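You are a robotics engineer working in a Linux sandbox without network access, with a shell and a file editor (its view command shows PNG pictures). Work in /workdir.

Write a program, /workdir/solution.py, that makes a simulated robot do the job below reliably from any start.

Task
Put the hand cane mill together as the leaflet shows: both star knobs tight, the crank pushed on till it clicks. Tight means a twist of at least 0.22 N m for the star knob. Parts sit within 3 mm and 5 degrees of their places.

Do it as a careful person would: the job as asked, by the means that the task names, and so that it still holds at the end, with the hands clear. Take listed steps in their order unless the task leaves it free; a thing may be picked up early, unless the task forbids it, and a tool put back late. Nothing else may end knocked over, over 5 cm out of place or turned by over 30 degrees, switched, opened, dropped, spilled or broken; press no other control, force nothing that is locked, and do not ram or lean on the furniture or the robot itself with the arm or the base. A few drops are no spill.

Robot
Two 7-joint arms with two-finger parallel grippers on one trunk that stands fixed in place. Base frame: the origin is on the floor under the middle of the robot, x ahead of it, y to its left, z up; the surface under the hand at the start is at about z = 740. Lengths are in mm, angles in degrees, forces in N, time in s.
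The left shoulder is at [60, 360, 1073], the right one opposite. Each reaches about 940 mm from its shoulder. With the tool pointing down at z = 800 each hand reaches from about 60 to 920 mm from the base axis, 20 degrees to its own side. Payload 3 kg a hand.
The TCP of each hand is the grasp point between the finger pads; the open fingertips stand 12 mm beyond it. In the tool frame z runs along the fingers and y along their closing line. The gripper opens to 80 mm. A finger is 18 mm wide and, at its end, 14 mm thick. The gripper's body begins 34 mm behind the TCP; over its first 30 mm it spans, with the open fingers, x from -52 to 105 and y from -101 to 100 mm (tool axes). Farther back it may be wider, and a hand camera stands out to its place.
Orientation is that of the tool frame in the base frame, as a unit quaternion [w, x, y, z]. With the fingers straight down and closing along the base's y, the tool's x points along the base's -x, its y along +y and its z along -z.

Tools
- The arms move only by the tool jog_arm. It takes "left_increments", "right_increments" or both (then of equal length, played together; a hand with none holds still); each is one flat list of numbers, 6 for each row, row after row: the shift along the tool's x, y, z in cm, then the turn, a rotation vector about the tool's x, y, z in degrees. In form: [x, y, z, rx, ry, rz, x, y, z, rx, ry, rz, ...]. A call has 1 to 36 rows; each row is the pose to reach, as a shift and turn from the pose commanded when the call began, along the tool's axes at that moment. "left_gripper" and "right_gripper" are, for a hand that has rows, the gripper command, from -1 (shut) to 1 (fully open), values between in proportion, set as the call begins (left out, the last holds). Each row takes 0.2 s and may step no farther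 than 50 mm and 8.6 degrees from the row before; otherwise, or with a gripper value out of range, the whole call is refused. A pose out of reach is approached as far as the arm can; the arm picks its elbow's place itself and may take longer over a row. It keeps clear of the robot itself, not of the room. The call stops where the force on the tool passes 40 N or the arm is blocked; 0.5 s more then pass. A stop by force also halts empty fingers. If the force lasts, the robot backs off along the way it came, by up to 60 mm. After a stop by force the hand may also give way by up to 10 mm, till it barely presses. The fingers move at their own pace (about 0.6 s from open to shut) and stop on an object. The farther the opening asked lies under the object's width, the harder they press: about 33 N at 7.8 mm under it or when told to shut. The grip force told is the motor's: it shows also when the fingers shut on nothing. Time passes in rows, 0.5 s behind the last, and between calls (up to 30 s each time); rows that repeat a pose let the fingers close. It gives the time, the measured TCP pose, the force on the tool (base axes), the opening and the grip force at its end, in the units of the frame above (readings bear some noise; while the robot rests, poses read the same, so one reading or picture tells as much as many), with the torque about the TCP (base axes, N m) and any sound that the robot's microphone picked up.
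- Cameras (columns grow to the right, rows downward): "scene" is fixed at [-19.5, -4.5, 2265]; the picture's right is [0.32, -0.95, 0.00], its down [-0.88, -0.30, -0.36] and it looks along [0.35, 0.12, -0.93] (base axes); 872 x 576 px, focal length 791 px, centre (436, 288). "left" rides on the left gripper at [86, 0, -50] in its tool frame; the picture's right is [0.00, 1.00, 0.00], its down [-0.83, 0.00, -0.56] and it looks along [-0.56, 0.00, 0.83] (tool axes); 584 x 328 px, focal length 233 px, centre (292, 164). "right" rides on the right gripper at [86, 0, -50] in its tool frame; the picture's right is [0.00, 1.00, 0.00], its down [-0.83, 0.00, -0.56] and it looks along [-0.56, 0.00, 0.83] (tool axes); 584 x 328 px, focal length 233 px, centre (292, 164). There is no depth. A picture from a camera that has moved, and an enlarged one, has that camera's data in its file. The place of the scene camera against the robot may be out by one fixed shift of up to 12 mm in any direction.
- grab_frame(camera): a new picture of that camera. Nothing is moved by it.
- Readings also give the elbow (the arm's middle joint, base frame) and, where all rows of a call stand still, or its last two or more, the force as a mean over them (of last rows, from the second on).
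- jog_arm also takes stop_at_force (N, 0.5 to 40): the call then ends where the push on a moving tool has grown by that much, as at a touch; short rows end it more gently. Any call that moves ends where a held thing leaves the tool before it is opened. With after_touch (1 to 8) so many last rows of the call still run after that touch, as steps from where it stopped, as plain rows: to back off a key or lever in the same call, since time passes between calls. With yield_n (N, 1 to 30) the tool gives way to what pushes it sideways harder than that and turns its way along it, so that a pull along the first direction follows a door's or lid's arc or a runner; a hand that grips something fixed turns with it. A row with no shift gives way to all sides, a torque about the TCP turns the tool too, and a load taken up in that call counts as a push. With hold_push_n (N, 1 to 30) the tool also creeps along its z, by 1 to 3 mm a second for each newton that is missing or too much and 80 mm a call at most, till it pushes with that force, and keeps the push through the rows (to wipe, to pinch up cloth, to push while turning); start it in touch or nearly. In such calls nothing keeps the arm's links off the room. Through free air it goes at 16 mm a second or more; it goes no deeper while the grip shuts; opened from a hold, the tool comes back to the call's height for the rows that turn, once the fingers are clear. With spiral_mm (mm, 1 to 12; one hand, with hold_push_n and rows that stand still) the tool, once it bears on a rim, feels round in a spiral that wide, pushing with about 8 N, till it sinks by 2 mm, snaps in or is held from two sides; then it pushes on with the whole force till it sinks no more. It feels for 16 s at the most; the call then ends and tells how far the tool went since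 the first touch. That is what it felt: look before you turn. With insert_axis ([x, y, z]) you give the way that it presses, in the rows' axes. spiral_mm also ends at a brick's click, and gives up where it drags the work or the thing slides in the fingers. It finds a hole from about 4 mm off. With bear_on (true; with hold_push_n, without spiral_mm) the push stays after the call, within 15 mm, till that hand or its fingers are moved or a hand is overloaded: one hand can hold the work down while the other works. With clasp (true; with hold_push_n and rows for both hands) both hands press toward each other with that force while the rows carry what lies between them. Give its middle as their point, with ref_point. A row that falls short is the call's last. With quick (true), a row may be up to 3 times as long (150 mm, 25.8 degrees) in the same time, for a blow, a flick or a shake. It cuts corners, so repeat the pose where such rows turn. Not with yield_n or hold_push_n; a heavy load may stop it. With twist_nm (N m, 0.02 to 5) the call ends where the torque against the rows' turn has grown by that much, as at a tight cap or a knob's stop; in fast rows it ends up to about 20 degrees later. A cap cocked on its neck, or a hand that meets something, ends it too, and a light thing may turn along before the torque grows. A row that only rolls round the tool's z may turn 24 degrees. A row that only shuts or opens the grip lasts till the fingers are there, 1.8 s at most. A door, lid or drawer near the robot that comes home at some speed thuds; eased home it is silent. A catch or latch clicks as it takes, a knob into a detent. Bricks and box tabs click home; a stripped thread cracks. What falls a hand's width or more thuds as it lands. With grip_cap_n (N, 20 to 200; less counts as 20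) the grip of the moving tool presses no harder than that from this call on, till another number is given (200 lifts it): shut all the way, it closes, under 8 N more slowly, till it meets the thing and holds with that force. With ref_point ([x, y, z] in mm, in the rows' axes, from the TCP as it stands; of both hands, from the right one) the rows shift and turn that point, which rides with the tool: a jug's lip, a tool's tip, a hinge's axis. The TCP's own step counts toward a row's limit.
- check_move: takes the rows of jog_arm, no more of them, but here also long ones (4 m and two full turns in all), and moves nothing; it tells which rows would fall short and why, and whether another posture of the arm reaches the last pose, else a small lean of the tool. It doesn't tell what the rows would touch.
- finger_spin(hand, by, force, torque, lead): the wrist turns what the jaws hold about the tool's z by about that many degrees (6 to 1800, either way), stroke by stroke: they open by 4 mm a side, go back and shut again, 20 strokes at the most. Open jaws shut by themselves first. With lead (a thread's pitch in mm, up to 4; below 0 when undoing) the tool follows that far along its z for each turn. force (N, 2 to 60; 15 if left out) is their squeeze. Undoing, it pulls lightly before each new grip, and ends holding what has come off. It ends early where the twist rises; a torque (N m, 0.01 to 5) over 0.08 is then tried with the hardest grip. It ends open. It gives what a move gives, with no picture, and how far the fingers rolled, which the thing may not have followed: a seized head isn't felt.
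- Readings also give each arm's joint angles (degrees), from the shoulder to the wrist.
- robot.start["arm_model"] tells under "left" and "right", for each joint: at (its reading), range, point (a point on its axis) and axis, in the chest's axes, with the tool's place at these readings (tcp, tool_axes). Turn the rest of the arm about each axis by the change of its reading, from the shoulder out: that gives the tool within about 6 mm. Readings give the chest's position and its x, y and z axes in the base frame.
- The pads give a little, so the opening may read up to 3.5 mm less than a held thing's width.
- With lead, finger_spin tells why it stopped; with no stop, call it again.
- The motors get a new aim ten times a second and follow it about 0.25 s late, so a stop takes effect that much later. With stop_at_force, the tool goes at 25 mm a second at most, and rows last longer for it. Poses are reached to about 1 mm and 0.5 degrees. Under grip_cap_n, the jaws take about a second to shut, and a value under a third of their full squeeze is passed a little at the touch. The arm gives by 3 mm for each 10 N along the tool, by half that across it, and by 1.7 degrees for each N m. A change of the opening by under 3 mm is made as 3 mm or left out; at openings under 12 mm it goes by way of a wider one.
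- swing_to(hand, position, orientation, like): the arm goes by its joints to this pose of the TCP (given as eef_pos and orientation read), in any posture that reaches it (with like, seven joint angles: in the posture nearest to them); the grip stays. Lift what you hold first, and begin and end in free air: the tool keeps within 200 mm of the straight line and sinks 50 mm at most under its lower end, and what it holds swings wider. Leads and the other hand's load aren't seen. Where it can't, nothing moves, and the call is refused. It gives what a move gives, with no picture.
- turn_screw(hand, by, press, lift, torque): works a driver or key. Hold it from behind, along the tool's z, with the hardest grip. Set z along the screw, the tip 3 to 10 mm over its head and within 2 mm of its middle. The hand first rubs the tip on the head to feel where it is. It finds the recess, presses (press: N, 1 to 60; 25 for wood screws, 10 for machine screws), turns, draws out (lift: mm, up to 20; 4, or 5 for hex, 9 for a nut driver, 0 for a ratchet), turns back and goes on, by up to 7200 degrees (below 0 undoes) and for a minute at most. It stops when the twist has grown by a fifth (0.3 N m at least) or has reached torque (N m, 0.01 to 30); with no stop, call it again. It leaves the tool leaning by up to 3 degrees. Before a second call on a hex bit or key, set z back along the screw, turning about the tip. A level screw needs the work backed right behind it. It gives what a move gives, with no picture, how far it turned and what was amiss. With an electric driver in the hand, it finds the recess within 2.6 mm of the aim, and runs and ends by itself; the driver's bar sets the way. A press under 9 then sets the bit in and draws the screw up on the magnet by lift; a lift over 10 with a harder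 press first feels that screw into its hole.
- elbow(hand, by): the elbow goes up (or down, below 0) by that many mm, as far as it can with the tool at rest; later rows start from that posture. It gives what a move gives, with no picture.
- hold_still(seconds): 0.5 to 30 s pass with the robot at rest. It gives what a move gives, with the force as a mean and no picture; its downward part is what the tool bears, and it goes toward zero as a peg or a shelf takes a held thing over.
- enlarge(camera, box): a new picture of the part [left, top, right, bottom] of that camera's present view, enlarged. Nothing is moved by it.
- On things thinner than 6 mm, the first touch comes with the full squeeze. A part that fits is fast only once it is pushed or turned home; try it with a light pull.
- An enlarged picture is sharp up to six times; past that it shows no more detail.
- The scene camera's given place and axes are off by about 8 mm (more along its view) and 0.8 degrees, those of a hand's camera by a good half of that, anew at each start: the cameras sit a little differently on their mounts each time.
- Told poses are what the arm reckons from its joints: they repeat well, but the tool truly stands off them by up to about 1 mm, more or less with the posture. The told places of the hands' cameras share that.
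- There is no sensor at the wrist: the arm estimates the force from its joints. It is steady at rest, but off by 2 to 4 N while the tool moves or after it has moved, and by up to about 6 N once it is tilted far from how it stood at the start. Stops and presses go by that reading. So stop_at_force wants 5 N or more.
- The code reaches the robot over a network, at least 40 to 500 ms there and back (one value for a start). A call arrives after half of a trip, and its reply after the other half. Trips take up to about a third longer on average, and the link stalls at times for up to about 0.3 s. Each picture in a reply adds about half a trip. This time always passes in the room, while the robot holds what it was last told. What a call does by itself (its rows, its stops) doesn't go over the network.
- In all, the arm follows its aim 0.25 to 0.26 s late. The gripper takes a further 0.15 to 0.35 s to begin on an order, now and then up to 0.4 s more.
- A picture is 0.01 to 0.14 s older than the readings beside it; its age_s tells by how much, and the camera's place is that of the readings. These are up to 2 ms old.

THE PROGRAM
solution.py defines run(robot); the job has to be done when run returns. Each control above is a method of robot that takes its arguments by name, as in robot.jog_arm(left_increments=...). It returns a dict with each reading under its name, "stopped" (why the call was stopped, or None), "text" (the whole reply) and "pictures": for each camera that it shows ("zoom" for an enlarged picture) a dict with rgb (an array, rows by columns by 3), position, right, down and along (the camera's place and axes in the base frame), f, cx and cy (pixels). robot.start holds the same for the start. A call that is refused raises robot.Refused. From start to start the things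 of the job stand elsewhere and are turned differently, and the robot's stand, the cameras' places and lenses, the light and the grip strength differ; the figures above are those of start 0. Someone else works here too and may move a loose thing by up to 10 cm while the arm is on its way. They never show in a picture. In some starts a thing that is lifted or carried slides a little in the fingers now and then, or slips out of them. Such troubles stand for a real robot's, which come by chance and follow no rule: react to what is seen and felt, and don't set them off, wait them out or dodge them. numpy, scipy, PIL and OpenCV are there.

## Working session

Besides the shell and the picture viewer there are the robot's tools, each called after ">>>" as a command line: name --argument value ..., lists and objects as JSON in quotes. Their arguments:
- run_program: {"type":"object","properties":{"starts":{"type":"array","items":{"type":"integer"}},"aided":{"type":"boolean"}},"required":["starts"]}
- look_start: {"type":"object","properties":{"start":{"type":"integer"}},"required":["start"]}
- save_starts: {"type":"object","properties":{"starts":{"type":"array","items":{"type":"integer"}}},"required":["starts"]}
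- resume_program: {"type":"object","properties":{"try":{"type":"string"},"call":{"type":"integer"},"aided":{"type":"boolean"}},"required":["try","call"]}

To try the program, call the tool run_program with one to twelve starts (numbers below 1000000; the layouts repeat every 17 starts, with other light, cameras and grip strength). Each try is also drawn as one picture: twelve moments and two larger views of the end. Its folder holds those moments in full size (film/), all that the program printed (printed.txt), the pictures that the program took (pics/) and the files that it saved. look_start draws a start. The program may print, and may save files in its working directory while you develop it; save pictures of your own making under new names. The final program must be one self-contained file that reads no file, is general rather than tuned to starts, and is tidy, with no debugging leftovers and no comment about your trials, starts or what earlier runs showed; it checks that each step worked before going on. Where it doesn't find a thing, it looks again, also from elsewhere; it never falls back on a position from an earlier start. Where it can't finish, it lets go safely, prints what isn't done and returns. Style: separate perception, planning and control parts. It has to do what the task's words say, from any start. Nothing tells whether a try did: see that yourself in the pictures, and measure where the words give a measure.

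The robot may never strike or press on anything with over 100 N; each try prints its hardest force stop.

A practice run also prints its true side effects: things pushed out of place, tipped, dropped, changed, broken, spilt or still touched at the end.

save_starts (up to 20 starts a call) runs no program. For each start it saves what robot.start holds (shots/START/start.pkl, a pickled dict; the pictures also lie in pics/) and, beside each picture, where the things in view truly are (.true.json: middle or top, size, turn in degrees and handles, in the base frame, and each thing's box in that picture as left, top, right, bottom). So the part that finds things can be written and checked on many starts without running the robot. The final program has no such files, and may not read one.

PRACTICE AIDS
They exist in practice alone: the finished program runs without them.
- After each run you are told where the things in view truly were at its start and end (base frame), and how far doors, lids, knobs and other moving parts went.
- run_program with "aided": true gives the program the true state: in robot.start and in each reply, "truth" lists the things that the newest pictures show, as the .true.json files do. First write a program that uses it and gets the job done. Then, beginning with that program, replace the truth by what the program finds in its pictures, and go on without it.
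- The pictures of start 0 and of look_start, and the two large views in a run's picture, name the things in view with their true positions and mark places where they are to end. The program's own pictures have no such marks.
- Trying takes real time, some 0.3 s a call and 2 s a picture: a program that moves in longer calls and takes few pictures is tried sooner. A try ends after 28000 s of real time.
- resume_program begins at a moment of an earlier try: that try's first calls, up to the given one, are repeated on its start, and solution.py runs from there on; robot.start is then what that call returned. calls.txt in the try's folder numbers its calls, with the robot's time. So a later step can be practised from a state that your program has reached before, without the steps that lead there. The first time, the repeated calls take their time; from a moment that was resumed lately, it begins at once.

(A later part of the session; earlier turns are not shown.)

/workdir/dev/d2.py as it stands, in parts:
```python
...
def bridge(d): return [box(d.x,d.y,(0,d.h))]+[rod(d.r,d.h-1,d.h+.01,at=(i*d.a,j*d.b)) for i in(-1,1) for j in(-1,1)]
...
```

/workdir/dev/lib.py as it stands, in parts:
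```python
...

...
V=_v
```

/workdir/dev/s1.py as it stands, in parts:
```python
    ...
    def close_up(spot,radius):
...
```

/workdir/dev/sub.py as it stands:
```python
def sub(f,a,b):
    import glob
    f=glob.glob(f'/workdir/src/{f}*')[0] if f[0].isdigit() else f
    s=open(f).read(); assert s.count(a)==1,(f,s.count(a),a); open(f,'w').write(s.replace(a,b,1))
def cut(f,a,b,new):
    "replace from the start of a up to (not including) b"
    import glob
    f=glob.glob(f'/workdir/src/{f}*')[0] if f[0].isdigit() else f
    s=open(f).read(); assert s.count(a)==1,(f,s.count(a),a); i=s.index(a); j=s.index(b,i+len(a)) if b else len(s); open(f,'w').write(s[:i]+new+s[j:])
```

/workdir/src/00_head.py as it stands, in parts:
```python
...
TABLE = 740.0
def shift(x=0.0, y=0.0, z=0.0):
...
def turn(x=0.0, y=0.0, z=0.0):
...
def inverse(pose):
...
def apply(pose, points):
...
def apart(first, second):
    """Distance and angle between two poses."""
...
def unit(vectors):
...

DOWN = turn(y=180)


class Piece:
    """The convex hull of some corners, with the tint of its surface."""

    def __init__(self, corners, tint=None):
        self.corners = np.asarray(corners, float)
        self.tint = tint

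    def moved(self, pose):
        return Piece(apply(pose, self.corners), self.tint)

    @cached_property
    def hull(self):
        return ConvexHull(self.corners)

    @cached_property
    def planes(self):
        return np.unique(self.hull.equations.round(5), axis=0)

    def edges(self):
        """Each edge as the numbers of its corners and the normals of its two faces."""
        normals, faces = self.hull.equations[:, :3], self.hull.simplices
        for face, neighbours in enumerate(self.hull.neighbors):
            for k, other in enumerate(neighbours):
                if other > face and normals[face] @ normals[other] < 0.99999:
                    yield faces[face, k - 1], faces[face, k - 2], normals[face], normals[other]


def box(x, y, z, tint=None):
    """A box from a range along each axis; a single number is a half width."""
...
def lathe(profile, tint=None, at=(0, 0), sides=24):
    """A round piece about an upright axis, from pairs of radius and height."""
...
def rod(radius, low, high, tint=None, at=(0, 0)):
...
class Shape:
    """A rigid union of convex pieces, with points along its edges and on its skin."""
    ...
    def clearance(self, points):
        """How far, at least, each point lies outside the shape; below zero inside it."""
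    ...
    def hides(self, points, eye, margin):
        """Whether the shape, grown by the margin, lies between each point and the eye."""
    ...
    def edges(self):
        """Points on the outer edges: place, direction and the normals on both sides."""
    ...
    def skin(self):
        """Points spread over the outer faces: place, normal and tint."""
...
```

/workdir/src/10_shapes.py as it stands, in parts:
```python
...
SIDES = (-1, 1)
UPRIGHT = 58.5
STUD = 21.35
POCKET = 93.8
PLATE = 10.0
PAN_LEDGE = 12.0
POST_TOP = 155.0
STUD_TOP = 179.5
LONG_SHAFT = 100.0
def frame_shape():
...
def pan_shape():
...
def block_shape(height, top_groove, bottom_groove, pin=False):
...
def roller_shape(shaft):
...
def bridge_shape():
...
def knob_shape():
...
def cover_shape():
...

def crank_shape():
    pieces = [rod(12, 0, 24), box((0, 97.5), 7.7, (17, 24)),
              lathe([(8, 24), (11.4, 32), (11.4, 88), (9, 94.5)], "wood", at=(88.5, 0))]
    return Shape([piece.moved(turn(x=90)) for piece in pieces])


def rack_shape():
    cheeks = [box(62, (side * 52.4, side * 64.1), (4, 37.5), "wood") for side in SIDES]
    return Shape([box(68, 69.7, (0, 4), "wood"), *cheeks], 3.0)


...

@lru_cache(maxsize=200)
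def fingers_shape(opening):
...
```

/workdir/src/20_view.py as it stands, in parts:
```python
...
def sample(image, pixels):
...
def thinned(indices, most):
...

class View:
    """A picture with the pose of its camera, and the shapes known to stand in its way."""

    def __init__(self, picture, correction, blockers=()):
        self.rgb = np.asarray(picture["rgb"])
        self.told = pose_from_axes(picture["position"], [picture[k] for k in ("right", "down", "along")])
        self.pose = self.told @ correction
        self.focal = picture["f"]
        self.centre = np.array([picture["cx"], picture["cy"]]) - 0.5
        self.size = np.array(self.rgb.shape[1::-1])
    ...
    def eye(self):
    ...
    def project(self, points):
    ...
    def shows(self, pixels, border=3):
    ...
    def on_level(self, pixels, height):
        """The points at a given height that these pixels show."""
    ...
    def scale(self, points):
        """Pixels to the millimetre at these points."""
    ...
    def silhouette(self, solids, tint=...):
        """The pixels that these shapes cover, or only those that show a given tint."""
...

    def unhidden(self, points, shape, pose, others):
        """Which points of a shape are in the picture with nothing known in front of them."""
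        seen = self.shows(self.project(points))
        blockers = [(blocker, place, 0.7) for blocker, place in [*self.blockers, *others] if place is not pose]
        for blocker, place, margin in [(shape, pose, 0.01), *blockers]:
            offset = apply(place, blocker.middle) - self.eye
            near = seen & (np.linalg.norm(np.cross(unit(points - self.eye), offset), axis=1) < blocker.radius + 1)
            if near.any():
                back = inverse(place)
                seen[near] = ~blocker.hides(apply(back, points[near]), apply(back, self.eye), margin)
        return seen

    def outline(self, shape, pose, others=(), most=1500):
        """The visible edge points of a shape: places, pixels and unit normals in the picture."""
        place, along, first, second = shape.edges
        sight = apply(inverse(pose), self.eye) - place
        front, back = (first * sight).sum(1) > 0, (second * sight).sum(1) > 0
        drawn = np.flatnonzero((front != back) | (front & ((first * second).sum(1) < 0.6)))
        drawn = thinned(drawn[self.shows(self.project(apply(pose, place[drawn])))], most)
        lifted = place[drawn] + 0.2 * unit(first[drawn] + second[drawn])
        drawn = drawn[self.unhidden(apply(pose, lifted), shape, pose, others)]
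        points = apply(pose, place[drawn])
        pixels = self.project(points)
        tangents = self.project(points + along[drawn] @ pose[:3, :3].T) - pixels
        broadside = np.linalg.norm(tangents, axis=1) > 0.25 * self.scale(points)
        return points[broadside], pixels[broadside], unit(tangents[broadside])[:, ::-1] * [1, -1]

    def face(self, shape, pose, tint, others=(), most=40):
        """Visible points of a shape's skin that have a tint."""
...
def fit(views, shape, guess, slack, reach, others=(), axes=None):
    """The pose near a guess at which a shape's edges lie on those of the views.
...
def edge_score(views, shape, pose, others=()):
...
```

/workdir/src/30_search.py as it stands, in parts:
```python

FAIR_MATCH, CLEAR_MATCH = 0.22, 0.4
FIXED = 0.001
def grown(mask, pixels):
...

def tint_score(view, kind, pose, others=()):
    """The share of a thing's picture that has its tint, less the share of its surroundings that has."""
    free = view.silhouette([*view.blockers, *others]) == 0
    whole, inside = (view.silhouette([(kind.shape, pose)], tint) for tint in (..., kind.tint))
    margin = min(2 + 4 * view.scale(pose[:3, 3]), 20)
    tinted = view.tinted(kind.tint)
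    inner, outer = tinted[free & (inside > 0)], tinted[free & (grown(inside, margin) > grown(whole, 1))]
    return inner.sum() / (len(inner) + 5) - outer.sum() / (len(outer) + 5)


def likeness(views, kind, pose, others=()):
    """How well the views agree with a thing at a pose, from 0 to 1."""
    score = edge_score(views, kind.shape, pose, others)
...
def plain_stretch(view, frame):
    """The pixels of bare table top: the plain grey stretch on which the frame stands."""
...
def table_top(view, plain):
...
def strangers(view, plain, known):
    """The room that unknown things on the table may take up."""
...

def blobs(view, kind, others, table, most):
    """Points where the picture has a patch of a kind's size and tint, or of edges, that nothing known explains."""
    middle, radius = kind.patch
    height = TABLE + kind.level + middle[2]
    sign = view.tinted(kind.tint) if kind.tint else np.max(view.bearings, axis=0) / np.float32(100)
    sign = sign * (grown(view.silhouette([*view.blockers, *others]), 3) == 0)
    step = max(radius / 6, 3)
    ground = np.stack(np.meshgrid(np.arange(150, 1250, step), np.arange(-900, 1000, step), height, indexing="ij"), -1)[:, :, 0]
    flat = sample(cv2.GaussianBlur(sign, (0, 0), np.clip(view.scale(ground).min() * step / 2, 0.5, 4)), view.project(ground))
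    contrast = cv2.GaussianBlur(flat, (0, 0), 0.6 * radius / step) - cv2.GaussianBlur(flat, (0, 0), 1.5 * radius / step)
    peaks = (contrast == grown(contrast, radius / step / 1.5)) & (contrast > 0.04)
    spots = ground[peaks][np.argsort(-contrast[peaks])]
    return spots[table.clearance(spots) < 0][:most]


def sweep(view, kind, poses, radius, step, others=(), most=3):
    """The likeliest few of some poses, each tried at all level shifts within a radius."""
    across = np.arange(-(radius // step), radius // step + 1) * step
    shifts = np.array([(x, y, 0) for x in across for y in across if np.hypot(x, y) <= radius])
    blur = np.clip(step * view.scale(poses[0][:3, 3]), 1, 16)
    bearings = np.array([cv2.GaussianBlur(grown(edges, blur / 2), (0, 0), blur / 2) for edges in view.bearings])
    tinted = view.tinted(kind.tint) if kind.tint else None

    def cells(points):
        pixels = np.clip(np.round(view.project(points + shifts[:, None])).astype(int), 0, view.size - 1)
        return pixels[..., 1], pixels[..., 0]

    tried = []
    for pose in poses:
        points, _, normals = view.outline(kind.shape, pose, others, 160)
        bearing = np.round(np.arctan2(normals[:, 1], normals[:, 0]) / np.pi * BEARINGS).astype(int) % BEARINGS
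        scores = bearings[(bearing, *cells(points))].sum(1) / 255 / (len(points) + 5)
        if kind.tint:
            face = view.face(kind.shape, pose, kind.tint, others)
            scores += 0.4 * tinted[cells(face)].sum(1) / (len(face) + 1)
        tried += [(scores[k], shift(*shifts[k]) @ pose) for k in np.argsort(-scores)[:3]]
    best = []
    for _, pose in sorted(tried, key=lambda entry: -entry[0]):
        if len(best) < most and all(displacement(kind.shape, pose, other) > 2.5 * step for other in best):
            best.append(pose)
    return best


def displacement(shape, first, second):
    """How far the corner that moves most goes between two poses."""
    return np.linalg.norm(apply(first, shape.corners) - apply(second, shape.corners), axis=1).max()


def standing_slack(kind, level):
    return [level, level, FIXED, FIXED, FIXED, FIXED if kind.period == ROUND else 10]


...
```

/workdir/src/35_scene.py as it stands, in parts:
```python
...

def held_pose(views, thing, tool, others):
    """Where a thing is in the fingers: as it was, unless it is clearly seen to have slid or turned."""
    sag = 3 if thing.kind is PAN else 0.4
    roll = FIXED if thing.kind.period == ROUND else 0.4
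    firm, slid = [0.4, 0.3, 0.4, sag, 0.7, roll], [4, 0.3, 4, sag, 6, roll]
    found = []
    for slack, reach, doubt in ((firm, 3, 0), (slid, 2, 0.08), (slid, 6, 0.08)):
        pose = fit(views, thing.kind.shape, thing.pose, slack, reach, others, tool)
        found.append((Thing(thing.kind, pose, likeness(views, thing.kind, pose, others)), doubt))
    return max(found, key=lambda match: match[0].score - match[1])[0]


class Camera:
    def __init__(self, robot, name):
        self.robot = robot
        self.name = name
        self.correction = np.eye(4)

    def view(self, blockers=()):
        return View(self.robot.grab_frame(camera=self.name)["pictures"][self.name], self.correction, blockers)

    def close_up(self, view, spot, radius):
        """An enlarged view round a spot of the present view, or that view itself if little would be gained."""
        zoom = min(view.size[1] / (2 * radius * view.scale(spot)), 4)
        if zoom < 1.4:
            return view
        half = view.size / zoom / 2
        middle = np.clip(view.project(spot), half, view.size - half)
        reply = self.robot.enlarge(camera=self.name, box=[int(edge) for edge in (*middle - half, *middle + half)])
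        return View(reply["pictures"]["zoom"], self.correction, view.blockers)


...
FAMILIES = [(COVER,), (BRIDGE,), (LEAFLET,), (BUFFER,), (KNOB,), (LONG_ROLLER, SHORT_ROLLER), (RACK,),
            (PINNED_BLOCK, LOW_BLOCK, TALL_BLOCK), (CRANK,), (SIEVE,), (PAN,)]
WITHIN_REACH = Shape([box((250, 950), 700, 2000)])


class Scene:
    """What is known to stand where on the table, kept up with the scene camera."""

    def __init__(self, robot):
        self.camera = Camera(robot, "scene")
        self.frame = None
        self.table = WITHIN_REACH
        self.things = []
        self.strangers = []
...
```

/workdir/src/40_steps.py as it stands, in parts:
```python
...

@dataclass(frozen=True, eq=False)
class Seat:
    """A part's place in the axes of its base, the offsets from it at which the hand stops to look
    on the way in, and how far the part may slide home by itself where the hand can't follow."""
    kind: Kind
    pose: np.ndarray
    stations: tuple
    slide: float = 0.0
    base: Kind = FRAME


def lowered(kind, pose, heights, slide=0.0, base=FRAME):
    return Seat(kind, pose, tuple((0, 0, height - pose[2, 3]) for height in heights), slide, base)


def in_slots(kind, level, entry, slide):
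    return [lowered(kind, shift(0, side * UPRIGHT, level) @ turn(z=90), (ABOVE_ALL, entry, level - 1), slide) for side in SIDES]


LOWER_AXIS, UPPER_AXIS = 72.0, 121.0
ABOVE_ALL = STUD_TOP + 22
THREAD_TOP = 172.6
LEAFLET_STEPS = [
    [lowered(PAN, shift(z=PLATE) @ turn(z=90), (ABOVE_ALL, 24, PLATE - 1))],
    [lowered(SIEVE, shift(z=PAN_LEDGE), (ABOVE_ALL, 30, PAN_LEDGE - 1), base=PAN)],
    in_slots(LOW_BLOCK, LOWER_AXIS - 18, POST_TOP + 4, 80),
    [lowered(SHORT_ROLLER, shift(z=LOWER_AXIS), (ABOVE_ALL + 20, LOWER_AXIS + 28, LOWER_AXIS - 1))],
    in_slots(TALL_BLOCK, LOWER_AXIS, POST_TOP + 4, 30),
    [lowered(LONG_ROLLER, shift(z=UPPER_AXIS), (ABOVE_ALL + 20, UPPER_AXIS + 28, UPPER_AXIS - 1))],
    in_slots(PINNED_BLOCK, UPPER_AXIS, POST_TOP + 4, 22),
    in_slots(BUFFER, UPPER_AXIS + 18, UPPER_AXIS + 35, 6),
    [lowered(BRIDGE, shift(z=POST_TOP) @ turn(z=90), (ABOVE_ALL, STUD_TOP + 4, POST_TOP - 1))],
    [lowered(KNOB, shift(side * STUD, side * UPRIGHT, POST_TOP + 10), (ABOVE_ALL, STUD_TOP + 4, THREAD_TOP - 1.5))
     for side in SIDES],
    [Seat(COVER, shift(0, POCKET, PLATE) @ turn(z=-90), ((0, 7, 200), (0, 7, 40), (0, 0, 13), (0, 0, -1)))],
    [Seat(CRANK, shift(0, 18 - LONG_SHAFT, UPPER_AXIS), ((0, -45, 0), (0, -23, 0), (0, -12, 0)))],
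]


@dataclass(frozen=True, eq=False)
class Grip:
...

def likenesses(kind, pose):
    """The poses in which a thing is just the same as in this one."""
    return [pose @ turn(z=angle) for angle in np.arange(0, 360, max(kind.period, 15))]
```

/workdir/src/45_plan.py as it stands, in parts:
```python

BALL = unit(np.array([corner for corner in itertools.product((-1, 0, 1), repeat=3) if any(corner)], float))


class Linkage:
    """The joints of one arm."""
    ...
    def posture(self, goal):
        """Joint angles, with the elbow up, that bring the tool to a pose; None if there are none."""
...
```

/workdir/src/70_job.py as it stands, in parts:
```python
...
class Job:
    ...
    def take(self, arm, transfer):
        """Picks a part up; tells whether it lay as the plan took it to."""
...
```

```bash
cd /workdir && cp -r src dev/src_v1 && cat > dev/t.py <<'EOF'
from sub import *
# ---------------- geometry
sub('00','''    @cached_property
    def wires(self):
        return np.vstack([self.corners, self.edges[0]])
''','''    @cached_property
    def wires(self):
        return np.vstack([self.corners, self.edges[0]])

    @cached_property
    def cloud(self):
        return cKDTree(np.vstack([self.wires, self.skin[0]]))

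    def bottom(self, pose):
        return apply(pose, self.corners)[:, 2].min()

    def grounded(self, pose):
        """A pose raised or lowered till the shape just touches height zero."""
        return shift(z=-self.bottom(pose)) @ pose
''')
sub('00','''DOWN = turn(y=180)
''','''def tipped(up):
    """The least turn that points a direction upward."""
    return turn(*Rotation.align_vectors([(0, 0, 1)], [up])[0].as_rotvec(degrees=True))


UPRIGHT_POSE = np.eye(4)
DOWN = turn(y=180)
BALL = unit(np.array([corner for corner in itertools.product((-1, 0, 1), repeat=3) if any(corner)], float))
'''.replace("UPRIGHT_POSE = np.eye(4)\n",""))
sub('45','''

BALL = unit(np.array([corner for corner in itertools.product((-1, 0, 1), repeat=3) if any(corner)], float))
''','')
cut('10','def crank_shape','def rack_shape','''def crank_shape():
    pieces = [rod(12, 0, 24), rod(7.5, -0.15, 1), box((0, 98), 7, (16.6, 23.4)),
              lathe([(8.3, 24), (11.4, 32.6), (11.4, 88.4), (8.8, 94.5)], "wood", at=(88.7, 0))]
    return Shape([piece.moved(turn(x=90)) for piece in pieces])


''')
cut('10','@dataclass(frozen=True, eq=False)\nclass Kind','@lru_cache(maxsize=200)','''@dataclass(frozen=True, eq=False)
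class Kind:
    """A sort of thing. It looks the same after a turn of one period about its upright and, if reversible,
    upside down. It is laid out at a level over the table; on the table it can lie in any of its tilts."""
    name: str
    shape: Shape
    tint: str
    count: int = 1
    period: float = 180.0
    reversible: bool = False
    level: float = 0.0
    tilts: tuple = (turn(),)

    @cached_property
    def patch(self):
        """The middle and the radius of the part that has the tint."""
        places, _, tints = self.shape.skin
        places = places[tints == (self.tint or "")]
        return places.mean(0), 1.2 * np.sqrt(places.var(0).sum())

    @cached_property
    def rests(self):
        """Its poses on a level at height zero, from the right way up to upside down."""
        return [self.shape.grounded(tilt) for tilt in self.tilts]

    @cached_property
    def lies(self):
        """Its poses at any level, beginning with the one in which it is laid out."""
        return [shift(z=self.level)] * (self.level > 0) + self.rests

    def twins(self, pose):
        """The poses in which it is just the same as in this one."""
        return [pose @ turn(y=flip) @ turn(z=angle) for flip in (0, 180)[:1 + self.reversible]
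                for angle in np.arange(0, 360, max(self.period, 15))]

    def span(self, pose):
        """The turn about the vertical after which it looks the same, in this pose."""
        return self.period if abs(pose[2, 2]) > 0.99 else 360


ROUND = 1.0
ON_ITS_SIDES = (turn(), turn(y=90), turn(x=90))
FRAME = Kind("frame", frame_shape(), "green", period=360)
PAN = Kind("juice pan", pan_shape(), None, tilts=(turn(), DOWN))
SIEVE = Kind("pulp sieve", Shape([box(38.2, 50.2, (0, 2.8)), box(17, 2.4, (2.8, 20.7))], 2.0), None, tilts=(turn(), turn(x=159.5)))
LOW_BLOCK = Kind("low bearing block", block_shape(17.8, True, False), "brass", 2, tilts=(*ON_ITS_SIDES, DOWN))
TALL_BLOCK = Kind("tall bearing block", block_shape(49, True, True), "brass", 2, reversible=True, tilts=ON_ITS_SIDES)
PINNED_BLOCK = Kind("pinned bearing block", block_shape(17.8, False, True, pin=True), "brass", 2,
                    tilts=(*ON_ITS_SIDES, turn(y=130), turn(x=143)))
SHORT_ROLLER = Kind("short roller", roller_shape(74), "black", period=360, level=35.8, tilts=(turn(x=1.7),))
LONG_ROLLER = replace(SHORT_ROLLER, name="long roller", shape=roller_shape(LONG_SHAFT))
BUFFER = Kind("rubber buffer", Shape([lathe([(9.6, 0), (11, 2), (11, 14), (9.6, 16)], "red")], 1.0), "red", 2, ROUND,
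              reversible=True, tilts=(turn(), turn(y=90)))
BRIDGE = Kind("bridge plate", bridge_shape(), "green", reversible=True, level=14)
KNOB = Kind("star knob", knob_shape(), "black", 2, 60, tilts=(turn(), turn(y=64), turn(y=90), DOWN))
COVER = Kind("gear cover", cover_shape(), "yellow", period=360, tilts=(*ON_ITS_SIDES, turn(y=-90), turn(x=-90), DOWN))
CRANK = Kind("crank", crank_shape(), "wood", period=360, tilts=(turn(-2.2, 1.4), turn(-2.2, -1.4) @ DOWN))
RACK = Kind("roller rack", rack_shape(), "wood")
LEAFLET = Kind("leaflet", Shape([box((0, 297), 210, (-2, 0)).moved(turn(y=-60))], 5.0), None, period=360)
STAND = Kind("bridge stand", Shape([box(46, 29, (0, 14), "wood")], 3.0), "wood")


@dataclass(eq=False)
class Thing:
    """A thing of some kind. It is disturbed if it may have tumbled since it was last seen from close by."""
    kind: Kind
    pose: np.ndarray
    score: float = 0.0
    loose: bool = True
    disturbed: bool = False

    @property
    def solid(self):
        return self.kind.shape, self.pose

    @property
    def middle(self):
        return apply(self.pose, self.kind.shape.middle)

    @property
    def spot(self):
        return apply(self.pose, self.kind.patch[0])


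''')
sub('10','''        return [pose @ turn(y=flip) @ turn(z=angle) for flip in (0, 180)[:1 + self.reversible]
                for angle in np.arange(0, 360, max(self.period, 15))]''','''        ways_up = [pose] + [pose @ self.shape.grounded(DOWN)] * self.reversible
        return [way_up @ turn(z=angle) for way_up in ways_up for angle in np.arange(0, 360, max(self.period, 15))]''')
# ---------------- view
cut('20','    def unhidden','    def outline','''    def unhidden(self, points, shape, pose, others):
        """Which points of a shape are in the picture with nothing known in front of them."""
        return self.shows(self.project(points)) & in_sight(self.eye, points, shape, pose, [*self.blockers, *others])

''')
sub('20','''class View:
''','''def in_sight(eye, points, shape, pose, others):
    """Which points of a shape neither that shape nor the others hide from an eye."""
    seen = np.ones(len(points), bool)
    blockers = [(blocker, place, 0.7) for blocker, place in others if place is not pose]
    for blocker, place, margin in [(shape, pose, 0.01), *blockers]:
        offset = apply(place, blocker.middle) - eye
        near = seen & (np.linalg.norm(np.cross(unit(points - eye), offset), axis=1) < blocker.radius + 1)
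        if near.any():
            back = inverse(place)
            seen[near] = ~blocker.hides(apply(back, points[near]), apply(back, eye), margin)
    return seen


def share_in_sight(eye, thing, others):
    """How much of what an eye could see of a thing the others leave free."""
    places, normals, _ = thing.kind.shape.skin
    points = apply(thing.pose, (places + 0.2 * normals)[thinned(np.arange(len(places)), 150)])
    return in_sight(eye, points, *thing.solid, others).sum() / (in_sight(eye, points, *thing.solid, ()).sum() + 1)


class View:
''')
# ---------------- search
cut('30','def tint_score','def likeness','''def tint_score(view, kind, pose, others=()):
    """The share of a thing's picture that has its tint, less the share of its surroundings that has."""
    free = view.silhouette([*view.blockers, *others]) == 0
    whole, inside = (view.silhouette([(kind.shape, pose)], tint) for tint in (..., kind.tint))
    margin = min(2 + 4 * view.scale(pose[:3, 3]), 20)
    tinted = view.tinted(kind.tint)
    columns, rows = np.round(view.project(view.face(kind.shape, pose, kind.tint, others, 150))).astype(int).T
    inner, outer = tinted[rows, columns], tinted[free & (grown(inside, margin) > grown(whole, 1))]
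    return (inner.sum() + 2) / (len(inner) + 3) - outer.sum() / (len(outer) + 0.1 * inside.sum() + 5)


''')
cut('30','def blobs','def sweep','''def blobs(views, kind, others, table, heights, most):
    """Points where the views have a patch of a kind's size and tint, or of edges, that the others don't explain."""
    radius = kind.patch[1]
    step = max(radius / 6, 3)
    ground = np.stack(np.meshgrid(np.arange(150, 1250, step), np.arange(-900, 1000, step), TABLE, indexing="ij"), -1)[:, :, 0]
    signs = []
    for view in views:
        sign = view.tinted(kind.tint) if kind.tint else np.max(view.bearings, axis=0) / np.float32(100)
        sign = sign * (grown(view.silhouette([*view.blockers, *others]), 3) == 0)
        signs.append(cv2.GaussianBlur(sign, (0, 0), np.clip(view.scale(ground).min() * step / 2, 0.5, 4)))
    layers = []
    for height in heights:
        flat = np.mean([sample(sign, view.project(ground + (0, 0, height))) for sign, view in zip(signs, views)], axis=0)
        layers.append(cv2.GaussianBlur(flat, (0, 0), 0.6 * radius / step) - cv2.GaussianBlur(flat, (0, 0), 1.5 * radius / step))
    contrast = np.max(layers, axis=0)
    ground[..., 2] += np.take(heights, np.argmax(layers, axis=0))
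    peaks = (contrast == grown(contrast, radius / step / 1.5)) & (contrast > 0.04)
    spots = ground[peaks][np.argsort(-contrast[peaks])]
    return spots[table.clearance(spots) < 0][:most]


''')
cut('30','def standing_slack',None,'''def standing_slack(level, angle=10):
    return [level, level, FIXED, FIXED, FIXED, angle]


def best(things):
    return max(things, key=lambda thing: thing.score)


def search(views, kind, guess, radius, span=360, others=(), free=False):
    """The best match for a thing within a radius of a guess and a span of turns about the vertical.
    Unless it is free, it keeps the height and the tilt of the guess."""
    spot, span = apply(guess, kind.patch[0]), min(span, kind.span(guess))
    step = max(kind.shape.radius / 18, 1.5 / views[-1].scale(spot), 1.5)
    farthest = np.linalg.norm((apply(guess, kind.shape.corners) - spot)[:, :2], axis=1).max()
    count = int(np.radians(span) * farthest / step / 3)
    poses = [shift(*spot) @ turn(z=k * span / (2 * count + 1)) @ shift(*-spot) @ guess for k in range(-count, count + 1)]
    slack, reach = ([8, 8, 8, 15, 15, 15], 4 * step) if free else (standing_slack(3 * step, min(span, 10)), 2 * step)
    fitted = [fit(views, kind.shape, pose, slack, reach, others, shift(*apply(pose, kind.shape.middle)))
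              for pose in sweep(views[-1], kind, poses, radius, step, others)]
    return best(Thing(kind, pose, likeness(views, kind, pose, others)) for pose in fitted)


def recognise(views, kind, spot, lies, others):
    """The best match for a thing that lies over the table in one of some ways, where the last view shows a spot."""
    found = []
    for lie in lies:
        middle = apply(lie, kind.patch[0])
        guess = shift(*views[-1].on_level(views[-1].project(spot), TABLE + middle[2]) - middle) @ lie
        found.append(search(views, kind, guess, 6 + 0.4 * kind.patch[1], others=others))
    return best(found)


def recognise_askew(views, kind, spot, tilts, others):
    """The best match for a thing at a spot that may lie on or against something, from views of several sides."""
    guesses = [shift(*spot - apply(tilt, kind.patch[0])) @ tilt for tilt in tilts]
    return best(search(views, kind, guess, 6 + 0.3 * kind.patch[1], others=others, free=True) for guess in guesses)


def survey(overview, close_up, wanted, known, table, tumbled=False):
    """Finds things of the wanted kinds, which may look alike, each at a spot of its own."""
    others = [thing.solid for thing in known]
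    kinds = list(dict.fromkeys(wanted))
    height = apply(kinds[0].lies[0], kinds[0].patch[0])[2]
    rows = []
    for spot in blobs([overview], kinds[0], others, table, [height], len(wanted) + 4):
        view = close_up(overview, spot, 2 * max(kind.shape.radius for kind in kinds))
        found = {kind: recognise([view], kind, spot, kind.lies if tumbled else kind.lies[:1], others) for kind in kinds}
        row = [replace(found[kind], disturbed=tumbled) for kind in wanted]
        if all(np.linalg.norm(row[0].middle - earlier[0].middle) > 22 for earlier in rows):
            rows.append(row)
        if sum(best(row).score > CLEAR_MATCH for row in rows) >= len(wanted):
            break
    if not rows:
        return []
    pairs = linear_sum_assignment([[thing.score for thing in row] for row in rows], maximize=True)
    return [rows[i][j] for i, j in zip(*pairs) if rows[i][j].score > FAIR_MATCH]
''')
EOF
dev/py dev/t.py && python3 -c "
import scipy; print(scipy.__version__)
from scipy.spatial.transform import Rotation as R
print(R.align_vectors([(0,0,1)],[(0,0,-1)])[0].as_rotvec(), R.align_vectors([(0,0,1)],[(0,1,0)])[0].as_rotvec())"; cat dev/p1.py dev/s1.py; grep -h "grip_cap_n': 200" runs/01[3-6]*/log.txt | sed 's/.* w \([0-9.]*\) .*/\1/' | sort -n | uniq -c | tr '\n' ' '
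```

```text
1.16.1
[ 0.         -3.14159265  0.        ] [1.57079633 0.         0.        ]
from lib import *
KINDS={k.name:k for k in globals().values() if isinstance(k,Kind)}
def layout(s):
    sc=Scene(None)
    for n,p in pickle.load(open(f'dev/lay{s}.pkl','rb')):
        if n in KINDS and n!='bridge stand': sc.things.append(Thing(KINDS[n],p,loose=n not in('frame','leaflet','roller rack')))
    sc.frame=sc.things[0]; sc.things.append(Thing(STAND,sc.loose(BRIDGE)[0].pose@shift(z=-14),loose=False))
    sc.table=Shape([box((-320,500),(-670,615),2000).moved(sc.frame.pose)])
    return sc
st=pickle.load(open('shots/0/start.pkl','rb')); L={h:Linkage(st,h) for h in('left','right')}
if __name__=='__main__':
  for s in map(int,sys.argv[1:]):
    sc=layout(s); out=[]; t0=time.time()
    for step in LEAFLET_STEPS:
        seats=list(step); n=0
        while seats:
            n+=1
            try: p=Planner(sc,L).next_transfer(seats); assert n<7
            except (Setback,AssertionError) as e:
                out.append(seats[0].kind.name.upper()+'!!'); th=sc.loose(seats[0].kind)[0]; th.pose=sc.frame.pose@seats.pop().pose; th.loose=False; continue
            nm=p.thing.kind.name[:3]
            out.append(f"{p.hand[0]}{p.take.cost:.0f}" if p.seat else f"[{nm.upper()}:{p.hand[0]}{p.take.cost:.0f} w{p.grip.width} t{lean(p.take.pose@p.grip.pose):.0f}]")
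            p.thing.pose=p.leave.pose
            if p.seat: p.thing.loose=False; seats.remove(p.seat)
    print(s,' '.join(out),'%.0fs'%(time.time()-t0))
from lib import *
def fake_scene(s):
    P=scene_pics(s); big=np.zeros((1728,2620,3),np.uint8)
    for p in P[1:]:
        x,y=int(1308-p['cx']),int(864-p['cy']); big[y:y+576,x:x+872]=p['rgb']
    ov=View(P[0],np.eye(4))
    def close_up(spot,radius):
        if radius*ov.scale(spot)*3>400: return ov
        u,v=(ov.project(spot)+.5)*3; x=int(np.clip(u-436,0,2616-872)); y=int(np.clip(v-288,0,1728-576))
        return View({**P[1],'rgb':big[y:y+576,x:x+872],'cx':1308-x,'cy':864-y},np.eye(4))
    return ov,close_up
if __name__=='__main__':
  ims=[]
  for s in map(int,sys.argv[1:]):
    ov,cu=fake_scene(s); known=[]; T=truth(s); tab=Shape([box((300,900),600,2000)]); worst=[]
    for fam in [[FRAME],[COVER],[BRIDGE],[LEAFLET],[JUG],[BUFFER],[KNOB],[LONG_ROLLER,SHORT_ROLLER],[RACK],[PINNED_BLOCK,LOW_BLOCK,TALL_BLOCK],[CRANK],[SIEVE],[PAN],[BOWL]]:
        t=time.time()
        f=survey(ov,cu,[k for k in fam for _ in range(k.count)],known,tab); known+=f
        if fam[0] is FRAME: tab=table_top(ov,f[0])
        if len(f)<sum(k.count for k in fam): print(s,'MISSING',fam[0].name)
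        for th in f:
            c=[x for x in T if x['name']==th.kind.name]; e=''
            if c:
                x=min(c,key=lambda x:np.linalg.norm(x['centre']-th.middle)); p=th.kind.period; a=(heading(th.pose)-x['yaw']+p/2)%p-p/2; e=f"!!{(th.middle-x['centre']).round(0)} {a:.0f}" if abs(a)>3 or np.linalg.norm(th.middle-x['centre'])>38 else ''
            worst.append(f"{th.kind.name.split()[0][:5]} {th.score*100:.0f}{e}")
    print(s,' '.join(worst))
    ims.append(draw(ov,[t.solid for t in known],1)); cv2.polylines(ims[-1],[ov.project(tab.corners[:len(tab.corners)//2]+[0,0,1000]).astype(np.int32)],True,(0,255,255))
    pickle.dump([(t.kind.name,t.pose) for t in known],open(f'dev/lay{s}.pkl','wb'))
  mont(f'view/s{sys.argv[1]}.jpg',ims,3,.72)
```

```bash
cd /workdir && cat > dev/t.py <<'EOF'
from sub import *
cut('30','    best = []\n','def displacement','''    chosen = []
    for _, pose in sorted(tried, key=lambda entry: -entry[0]):
        if len(chosen) < most and all(displacement(kind.shape, pose, other) > 2.5 * step for other in chosen):
            chosen.append(pose)
    return chosen


''')
cut('35','def held_pose','class Camera','''@lru_cache(maxsize=20)
def squeezed_buffer(opening):
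    squeeze = np.diag([1, min((opening + 0.8) / 22, 1), 1, 1])
    return replace(BUFFER, shape=Shape([piece.moved(squeeze) for piece in BUFFER.shape.pieces], 1.0))


def held_pose(views, thing, tool, opening, others):
    """Where a thing is in the fingers: as it was, unless it is clearly seen to have slid or turned."""
    kind = squeezed_buffer(opening) if thing.kind is BUFFER else thing.kind
    sag = 3 if kind is PAN else 0.4
    roll = FIXED if kind.period == ROUND else 0.4
    firm, slid = [0.4, 0.3, 0.4, sag, 0.7, roll], [4, 0.3, 4, sag, 6, roll]
    found = []
    for slack, reach, doubt in ((firm, 3, 0), (slid, 2, 0.08), (slid, 6, 0.08), (slid, 12, 0.12)):
        pose = fit(views, kind.shape, thing.pose, slack, reach, others, tool)
        found.append((Thing(thing.kind, pose, likeness(views, kind, pose, others)), doubt))
    return max(found, key=lambda match: match[0].score - match[1])[0]


''')
cut('35','class Scene:',None,'''def family_of(kind):
    return next(family for family in FAMILIES if kind in family)


class Scene:
    """What is known to stand where on the table."""

    def __init__(self, robot):
        self.camera = Camera(robot, "scene")
        self.frame = None
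        self.table = WITHIN_REACH
        self.things = []
        self.strangers = []
        self.last_seen = {}

    def solids(self, without=None):
        return [thing.solid for thing in self.things if thing is not without]

    def loose(self, kind):
        return [thing for thing in self.things if thing.loose and thing.kind is kind]

    def fitted(self, kind):
        return next(thing for thing in self.things if not thing.loose and thing.kind is kind)

    def missing(self, family):
        return [kind for kind in family for _ in range(kind.count - sum(thing.kind is kind for thing in self.things))]

    def forget(self, thing):
        self.things = [other for other in self.things if other is not thing]
        if not thing.disturbed:
            self.last_seen[thing.kind] = thing.spot

    # With the scene camera

    def find_frame(self, overview):
        for frame in survey(overview, self.camera.close_up, [FRAME], [], WITHIN_REACH):
            self.frame = replace(frame, loose=False)
            self.things = [self.frame]
            self.table = table_top(overview, plain_stretch(overview, frame))

    def find_missing(self, overview, tumbled):
        for family in FAMILIES:
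            if self.missing(family):
                self.things += survey(overview, self.camera.close_up, self.missing(family), self.things, self.table, tumbled)
        if self.missing([STAND]):
            self.things += [Thing(STAND, bridge.pose @ shift(z=-BRIDGE.level)) for bridge in self.loose(BRIDGE)]
        for thing in self.things:
            thing.loose &= thing.kind not in (LEAFLET, RACK, STAND)

    def take_stock(self, arms):
        overview = self.camera.view(arms)
        self.find_frame(overview)
        if self.frame is not None:
            self.find_missing(overview, tumbled=False)
            self.strangers = strangers(overview, plain_stretch(overview, self.frame), self.solids())

    def align(self, frame_pose):
        """Takes out the scene camera's error, given where a hand camera sees the frame."""
        error = frame_pose @ inverse(self.frame.pose)
        view = self.camera.view()
        self.camera.correction = inverse(view.told) @ error @ view.pose
        self.strangers = [(shape, error @ pose) for shape, pose in self.strangers]
        for thing in self.things:
            thing.pose = error @ thing.pose

    def is_gone(self, overview, thing):
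        shape, others = thing.kind.shape, self.solids(thing)
        if share_in_sight(overview.eye, thing, overview.blockers + others) < 0.8:
            return False
        pose = fit([overview], shape, thing.pose, standing_slack(3), 3, others, shift(*thing.middle))
        if likeness([overview], thing.kind, pose, others) > FAIR_MATCH:
            return False
        view = self.camera.close_up(overview, thing.middle, 2 * shape.radius)
        return search([view], thing.kind, thing.pose, 10, 20, others).score < FAIR_MATCH

    def refresh(self, arms):
        """Forgets the loose things that are seen to be gone, and looks for all that are missing."""
        overview = self.camera.view(arms)
        for thing in self.things:
            if thing.loose and self.is_gone(overview, thing):
                self.forget(thing)
        self.find_missing(overview, tumbled=True)

    # With the views of a hand camera

    def inspect(self, views, thing):
        """Measures a loose thing from close by, which also shows whether it was taken for its like."""
        others = self.solids(thing)
        guesses = [thing.pose] + [thing.pose @ turn(z=180)] * (thing.kind is COVER)
        return best(search(views, kind, guess, 10, 20, others) for kind in family_of(thing.kind) for guess in guesses)

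    def touch_up(self, views, thing):
        """Corrects a loose thing's pose if the views happen to show it clearly."""
        if views[-1].shows(views[-1].project(thing.middle), 20):
            seen = search(views, thing.kind, thing.pose, 9, 6, self.solids(thing))
            if seen.score > CLEAR_MATCH:
                thing.pose = seen.pose

    def remeasure(self, views, thing):
        """A fixed thing's pose as the arm reckons it in its present posture."""
        others = self.solids(thing)
        pose = fit(views, thing.kind.shape, thing.pose, [0.5, 0.5, 0.3, 0.03, 0.03, 0.1], 2, others)
        return pose if likeness(views, thing.kind, pose, others) > FAIR_MATCH else thing.pose

    def confirm(self, views, thing, poses):
        """Whether the views show a thing in one of some poses; if so, that pose is noted."""
        others = self.solids(thing)
        guess = max(poses, key=lambda pose: edge_score(views, thing.kind.shape, pose, others))
        pose = fit(views, thing.kind.shape, guess, [1.5, 1.5, 0.2, 0.2, 0.2, 2], 3, others, shift(*guess[:3, 3]))
        thing.score = likeness(views, thing.kind, pose, others)
        seen = thing.score > FAIR_MATCH and in_place(pose, poses)
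        if seen:
            thing.pose = pose
        return seen

    def leads(self, views, kind):
        """The likeliest spots for a missing thing, which may lie on another."""
        others = [thing.solid for thing in self.things
                  if thing.kind not in SUPPORTS or kind.tint in (None, thing.kind.tint)]
        return blobs(views, kind, others, self.table, np.arange(8, 200, 6), 3)

    def identify(self, views, kind, spot, guesses):
        """Works out how a missing thing of a kind, or its like, lies at a spot. Tells whether one is there."""
        others, kinds = self.solids(), set(self.missing(family_of(kind)))
        seen = best([recognise(views, like, spot, like.lies, others) for like in kinds]
                    + [search(views, kind, guess, 3, others=others) for guess in guesses])
        askew = search(views, seen.kind, seen.pose, 0, 0, others, free=True)
        if max(seen.score, askew.score) < SURE_MATCH:
            askew = best([askew, recognise_askew(views, kind, spot, [*kind.rests, *map(tipped, BALL)], others)])
        if askew.score > seen.score + 0.07:
            seen = askew
        if seen.score > FAIR_MATCH:
            self.things.append(seen)
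        return seen.score > FAIR_MATCH
''')
sub('35','''WITHIN_REACH =''','''SUPPORTS = (FRAME, PAN, SIEVE, SHORT_ROLLER, LONG_ROLLER, BRIDGE, RACK, STAND)
WITHIN_REACH =''')
sub('30','FAIR_MATCH, CLEAR_MATCH = 0.22, 0.4','FAIR_MATCH, CLEAR_MATCH, SURE_MATCH = 0.22, 0.4, 0.5')
sub('35','''def family_of(''','''def in_place(pose, places):
    return any(np.less(apart(pose, place), (3, 5)).all() for place in places)


def family_of(''')

# ---------------- steps
cut('40','@dataclass(frozen=True, eq=False)\nclass Seat','@dataclass(frozen=True, eq=False)\nclass Grip','''class Mislaid(Setback):
    """A part is not where it was taken to be."""

    def __init__(self, thing, how):
        super().__init__(f"the {thing.kind.name} {how}")
        self.thing = thing


@dataclass(frozen=True, eq=False)
class Seat:
    """A part's place in the axes of its base, the offsets from it at which the hand stops to look
    on the way in, and how far the part may slide home by itself where the hand can't follow."""
    kind: Kind
    pose: np.ndarray
    stations: tuple
    slide: float = 0.0
    base: Kind = FRAME

    def entries(self, scene):
        """The poses in which the part can be put in."""
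        pose = scene.fitted(self.base).pose @ self.pose
        return [pose, pose @ DOWN] if self.kind is CRANK else self.kind.twins(pose)

    def homes(self, scene):
        """The poses in which the part may end: a knob stops at any angle, and the crank swings down."""
        pose = scene.fitted(self.base).pose @ self.pose
        if self.kind is CRANK:
            return [pose @ turn(y=90 + angle) for angle in sorted(range(-30, 31, 2), key=abs)]
        if self.kind.period < 180:
            return [pose @ turn(z=angle) for angle in range(0, int(self.kind.period), 4)]
        return [pose]


def lowered(kind, pose, heights, slide=0.0, base=FRAME):
    return Seat(kind, pose, tuple((0, 0, height - pose[2, 3]) for height in heights), slide, base)


def in_slots(kind, level, entry, slide):
    return [lowered(kind, shift(0, side * UPRIGHT, level) @ turn(z=90), (ABOVE_ALL, entry, level - 1), slide) for side in SIDES]


LOWER_AXIS, UPPER_AXIS = 72.0, 121.0
ABOVE_ALL = STUD_TOP + 22
THREAD_TOP = 172.6
LEAFLET_STEPS = [
    [lowered(PAN, shift(z=PLATE) @ turn(z=90), (ABOVE_ALL, 24, PLATE - 1))],
    [lowered(SIEVE, shift(z=PAN_LEDGE), (ABOVE_ALL, 30, PAN_LEDGE - 1), base=PAN)],
    in_slots(LOW_BLOCK, LOWER_AXIS - 18, POST_TOP + 4, 80),
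    [lowered(SHORT_ROLLER, shift(z=LOWER_AXIS), (ABOVE_ALL + 20, LOWER_AXIS + 28, LOWER_AXIS - 1))],
    in_slots(TALL_BLOCK, LOWER_AXIS, POST_TOP + 4, 30),
    [lowered(LONG_ROLLER, shift(z=UPPER_AXIS), (ABOVE_ALL + 20, UPPER_AXIS + 28, UPPER_AXIS - 1))],
    in_slots(PINNED_BLOCK, UPPER_AXIS, POST_TOP + 4, 22),
    in_slots(BUFFER, UPPER_AXIS + 18, UPPER_AXIS + 35, 6),
    [lowered(BRIDGE, shift(z=POST_TOP) @ turn(z=90), (ABOVE_ALL, STUD_TOP + 4, POST_TOP - 1))],
    [lowered(KNOB, shift(side * STUD, side * UPRIGHT, POST_TOP + 10), (ABOVE_ALL, STUD_TOP + 4, THREAD_TOP - 1.5))
     for side in SIDES],
    [Seat(COVER, shift(0, POCKET, PLATE) @ turn(z=-90), ((0, 7, 200), (0, 7, 40), (0, 0, 13), (0, 0, -1)))],
    [Seat(CRANK, shift(0, 21 - LONG_SHAFT, UPPER_AXIS), ((0, -48, 0), (0, -26, 0), (0, -11, 0)))],
]


''')
cut('40','\n\ndef likenesses',None,'')
EOF
dev/py dev/t.py
```

```text
(no output)
```

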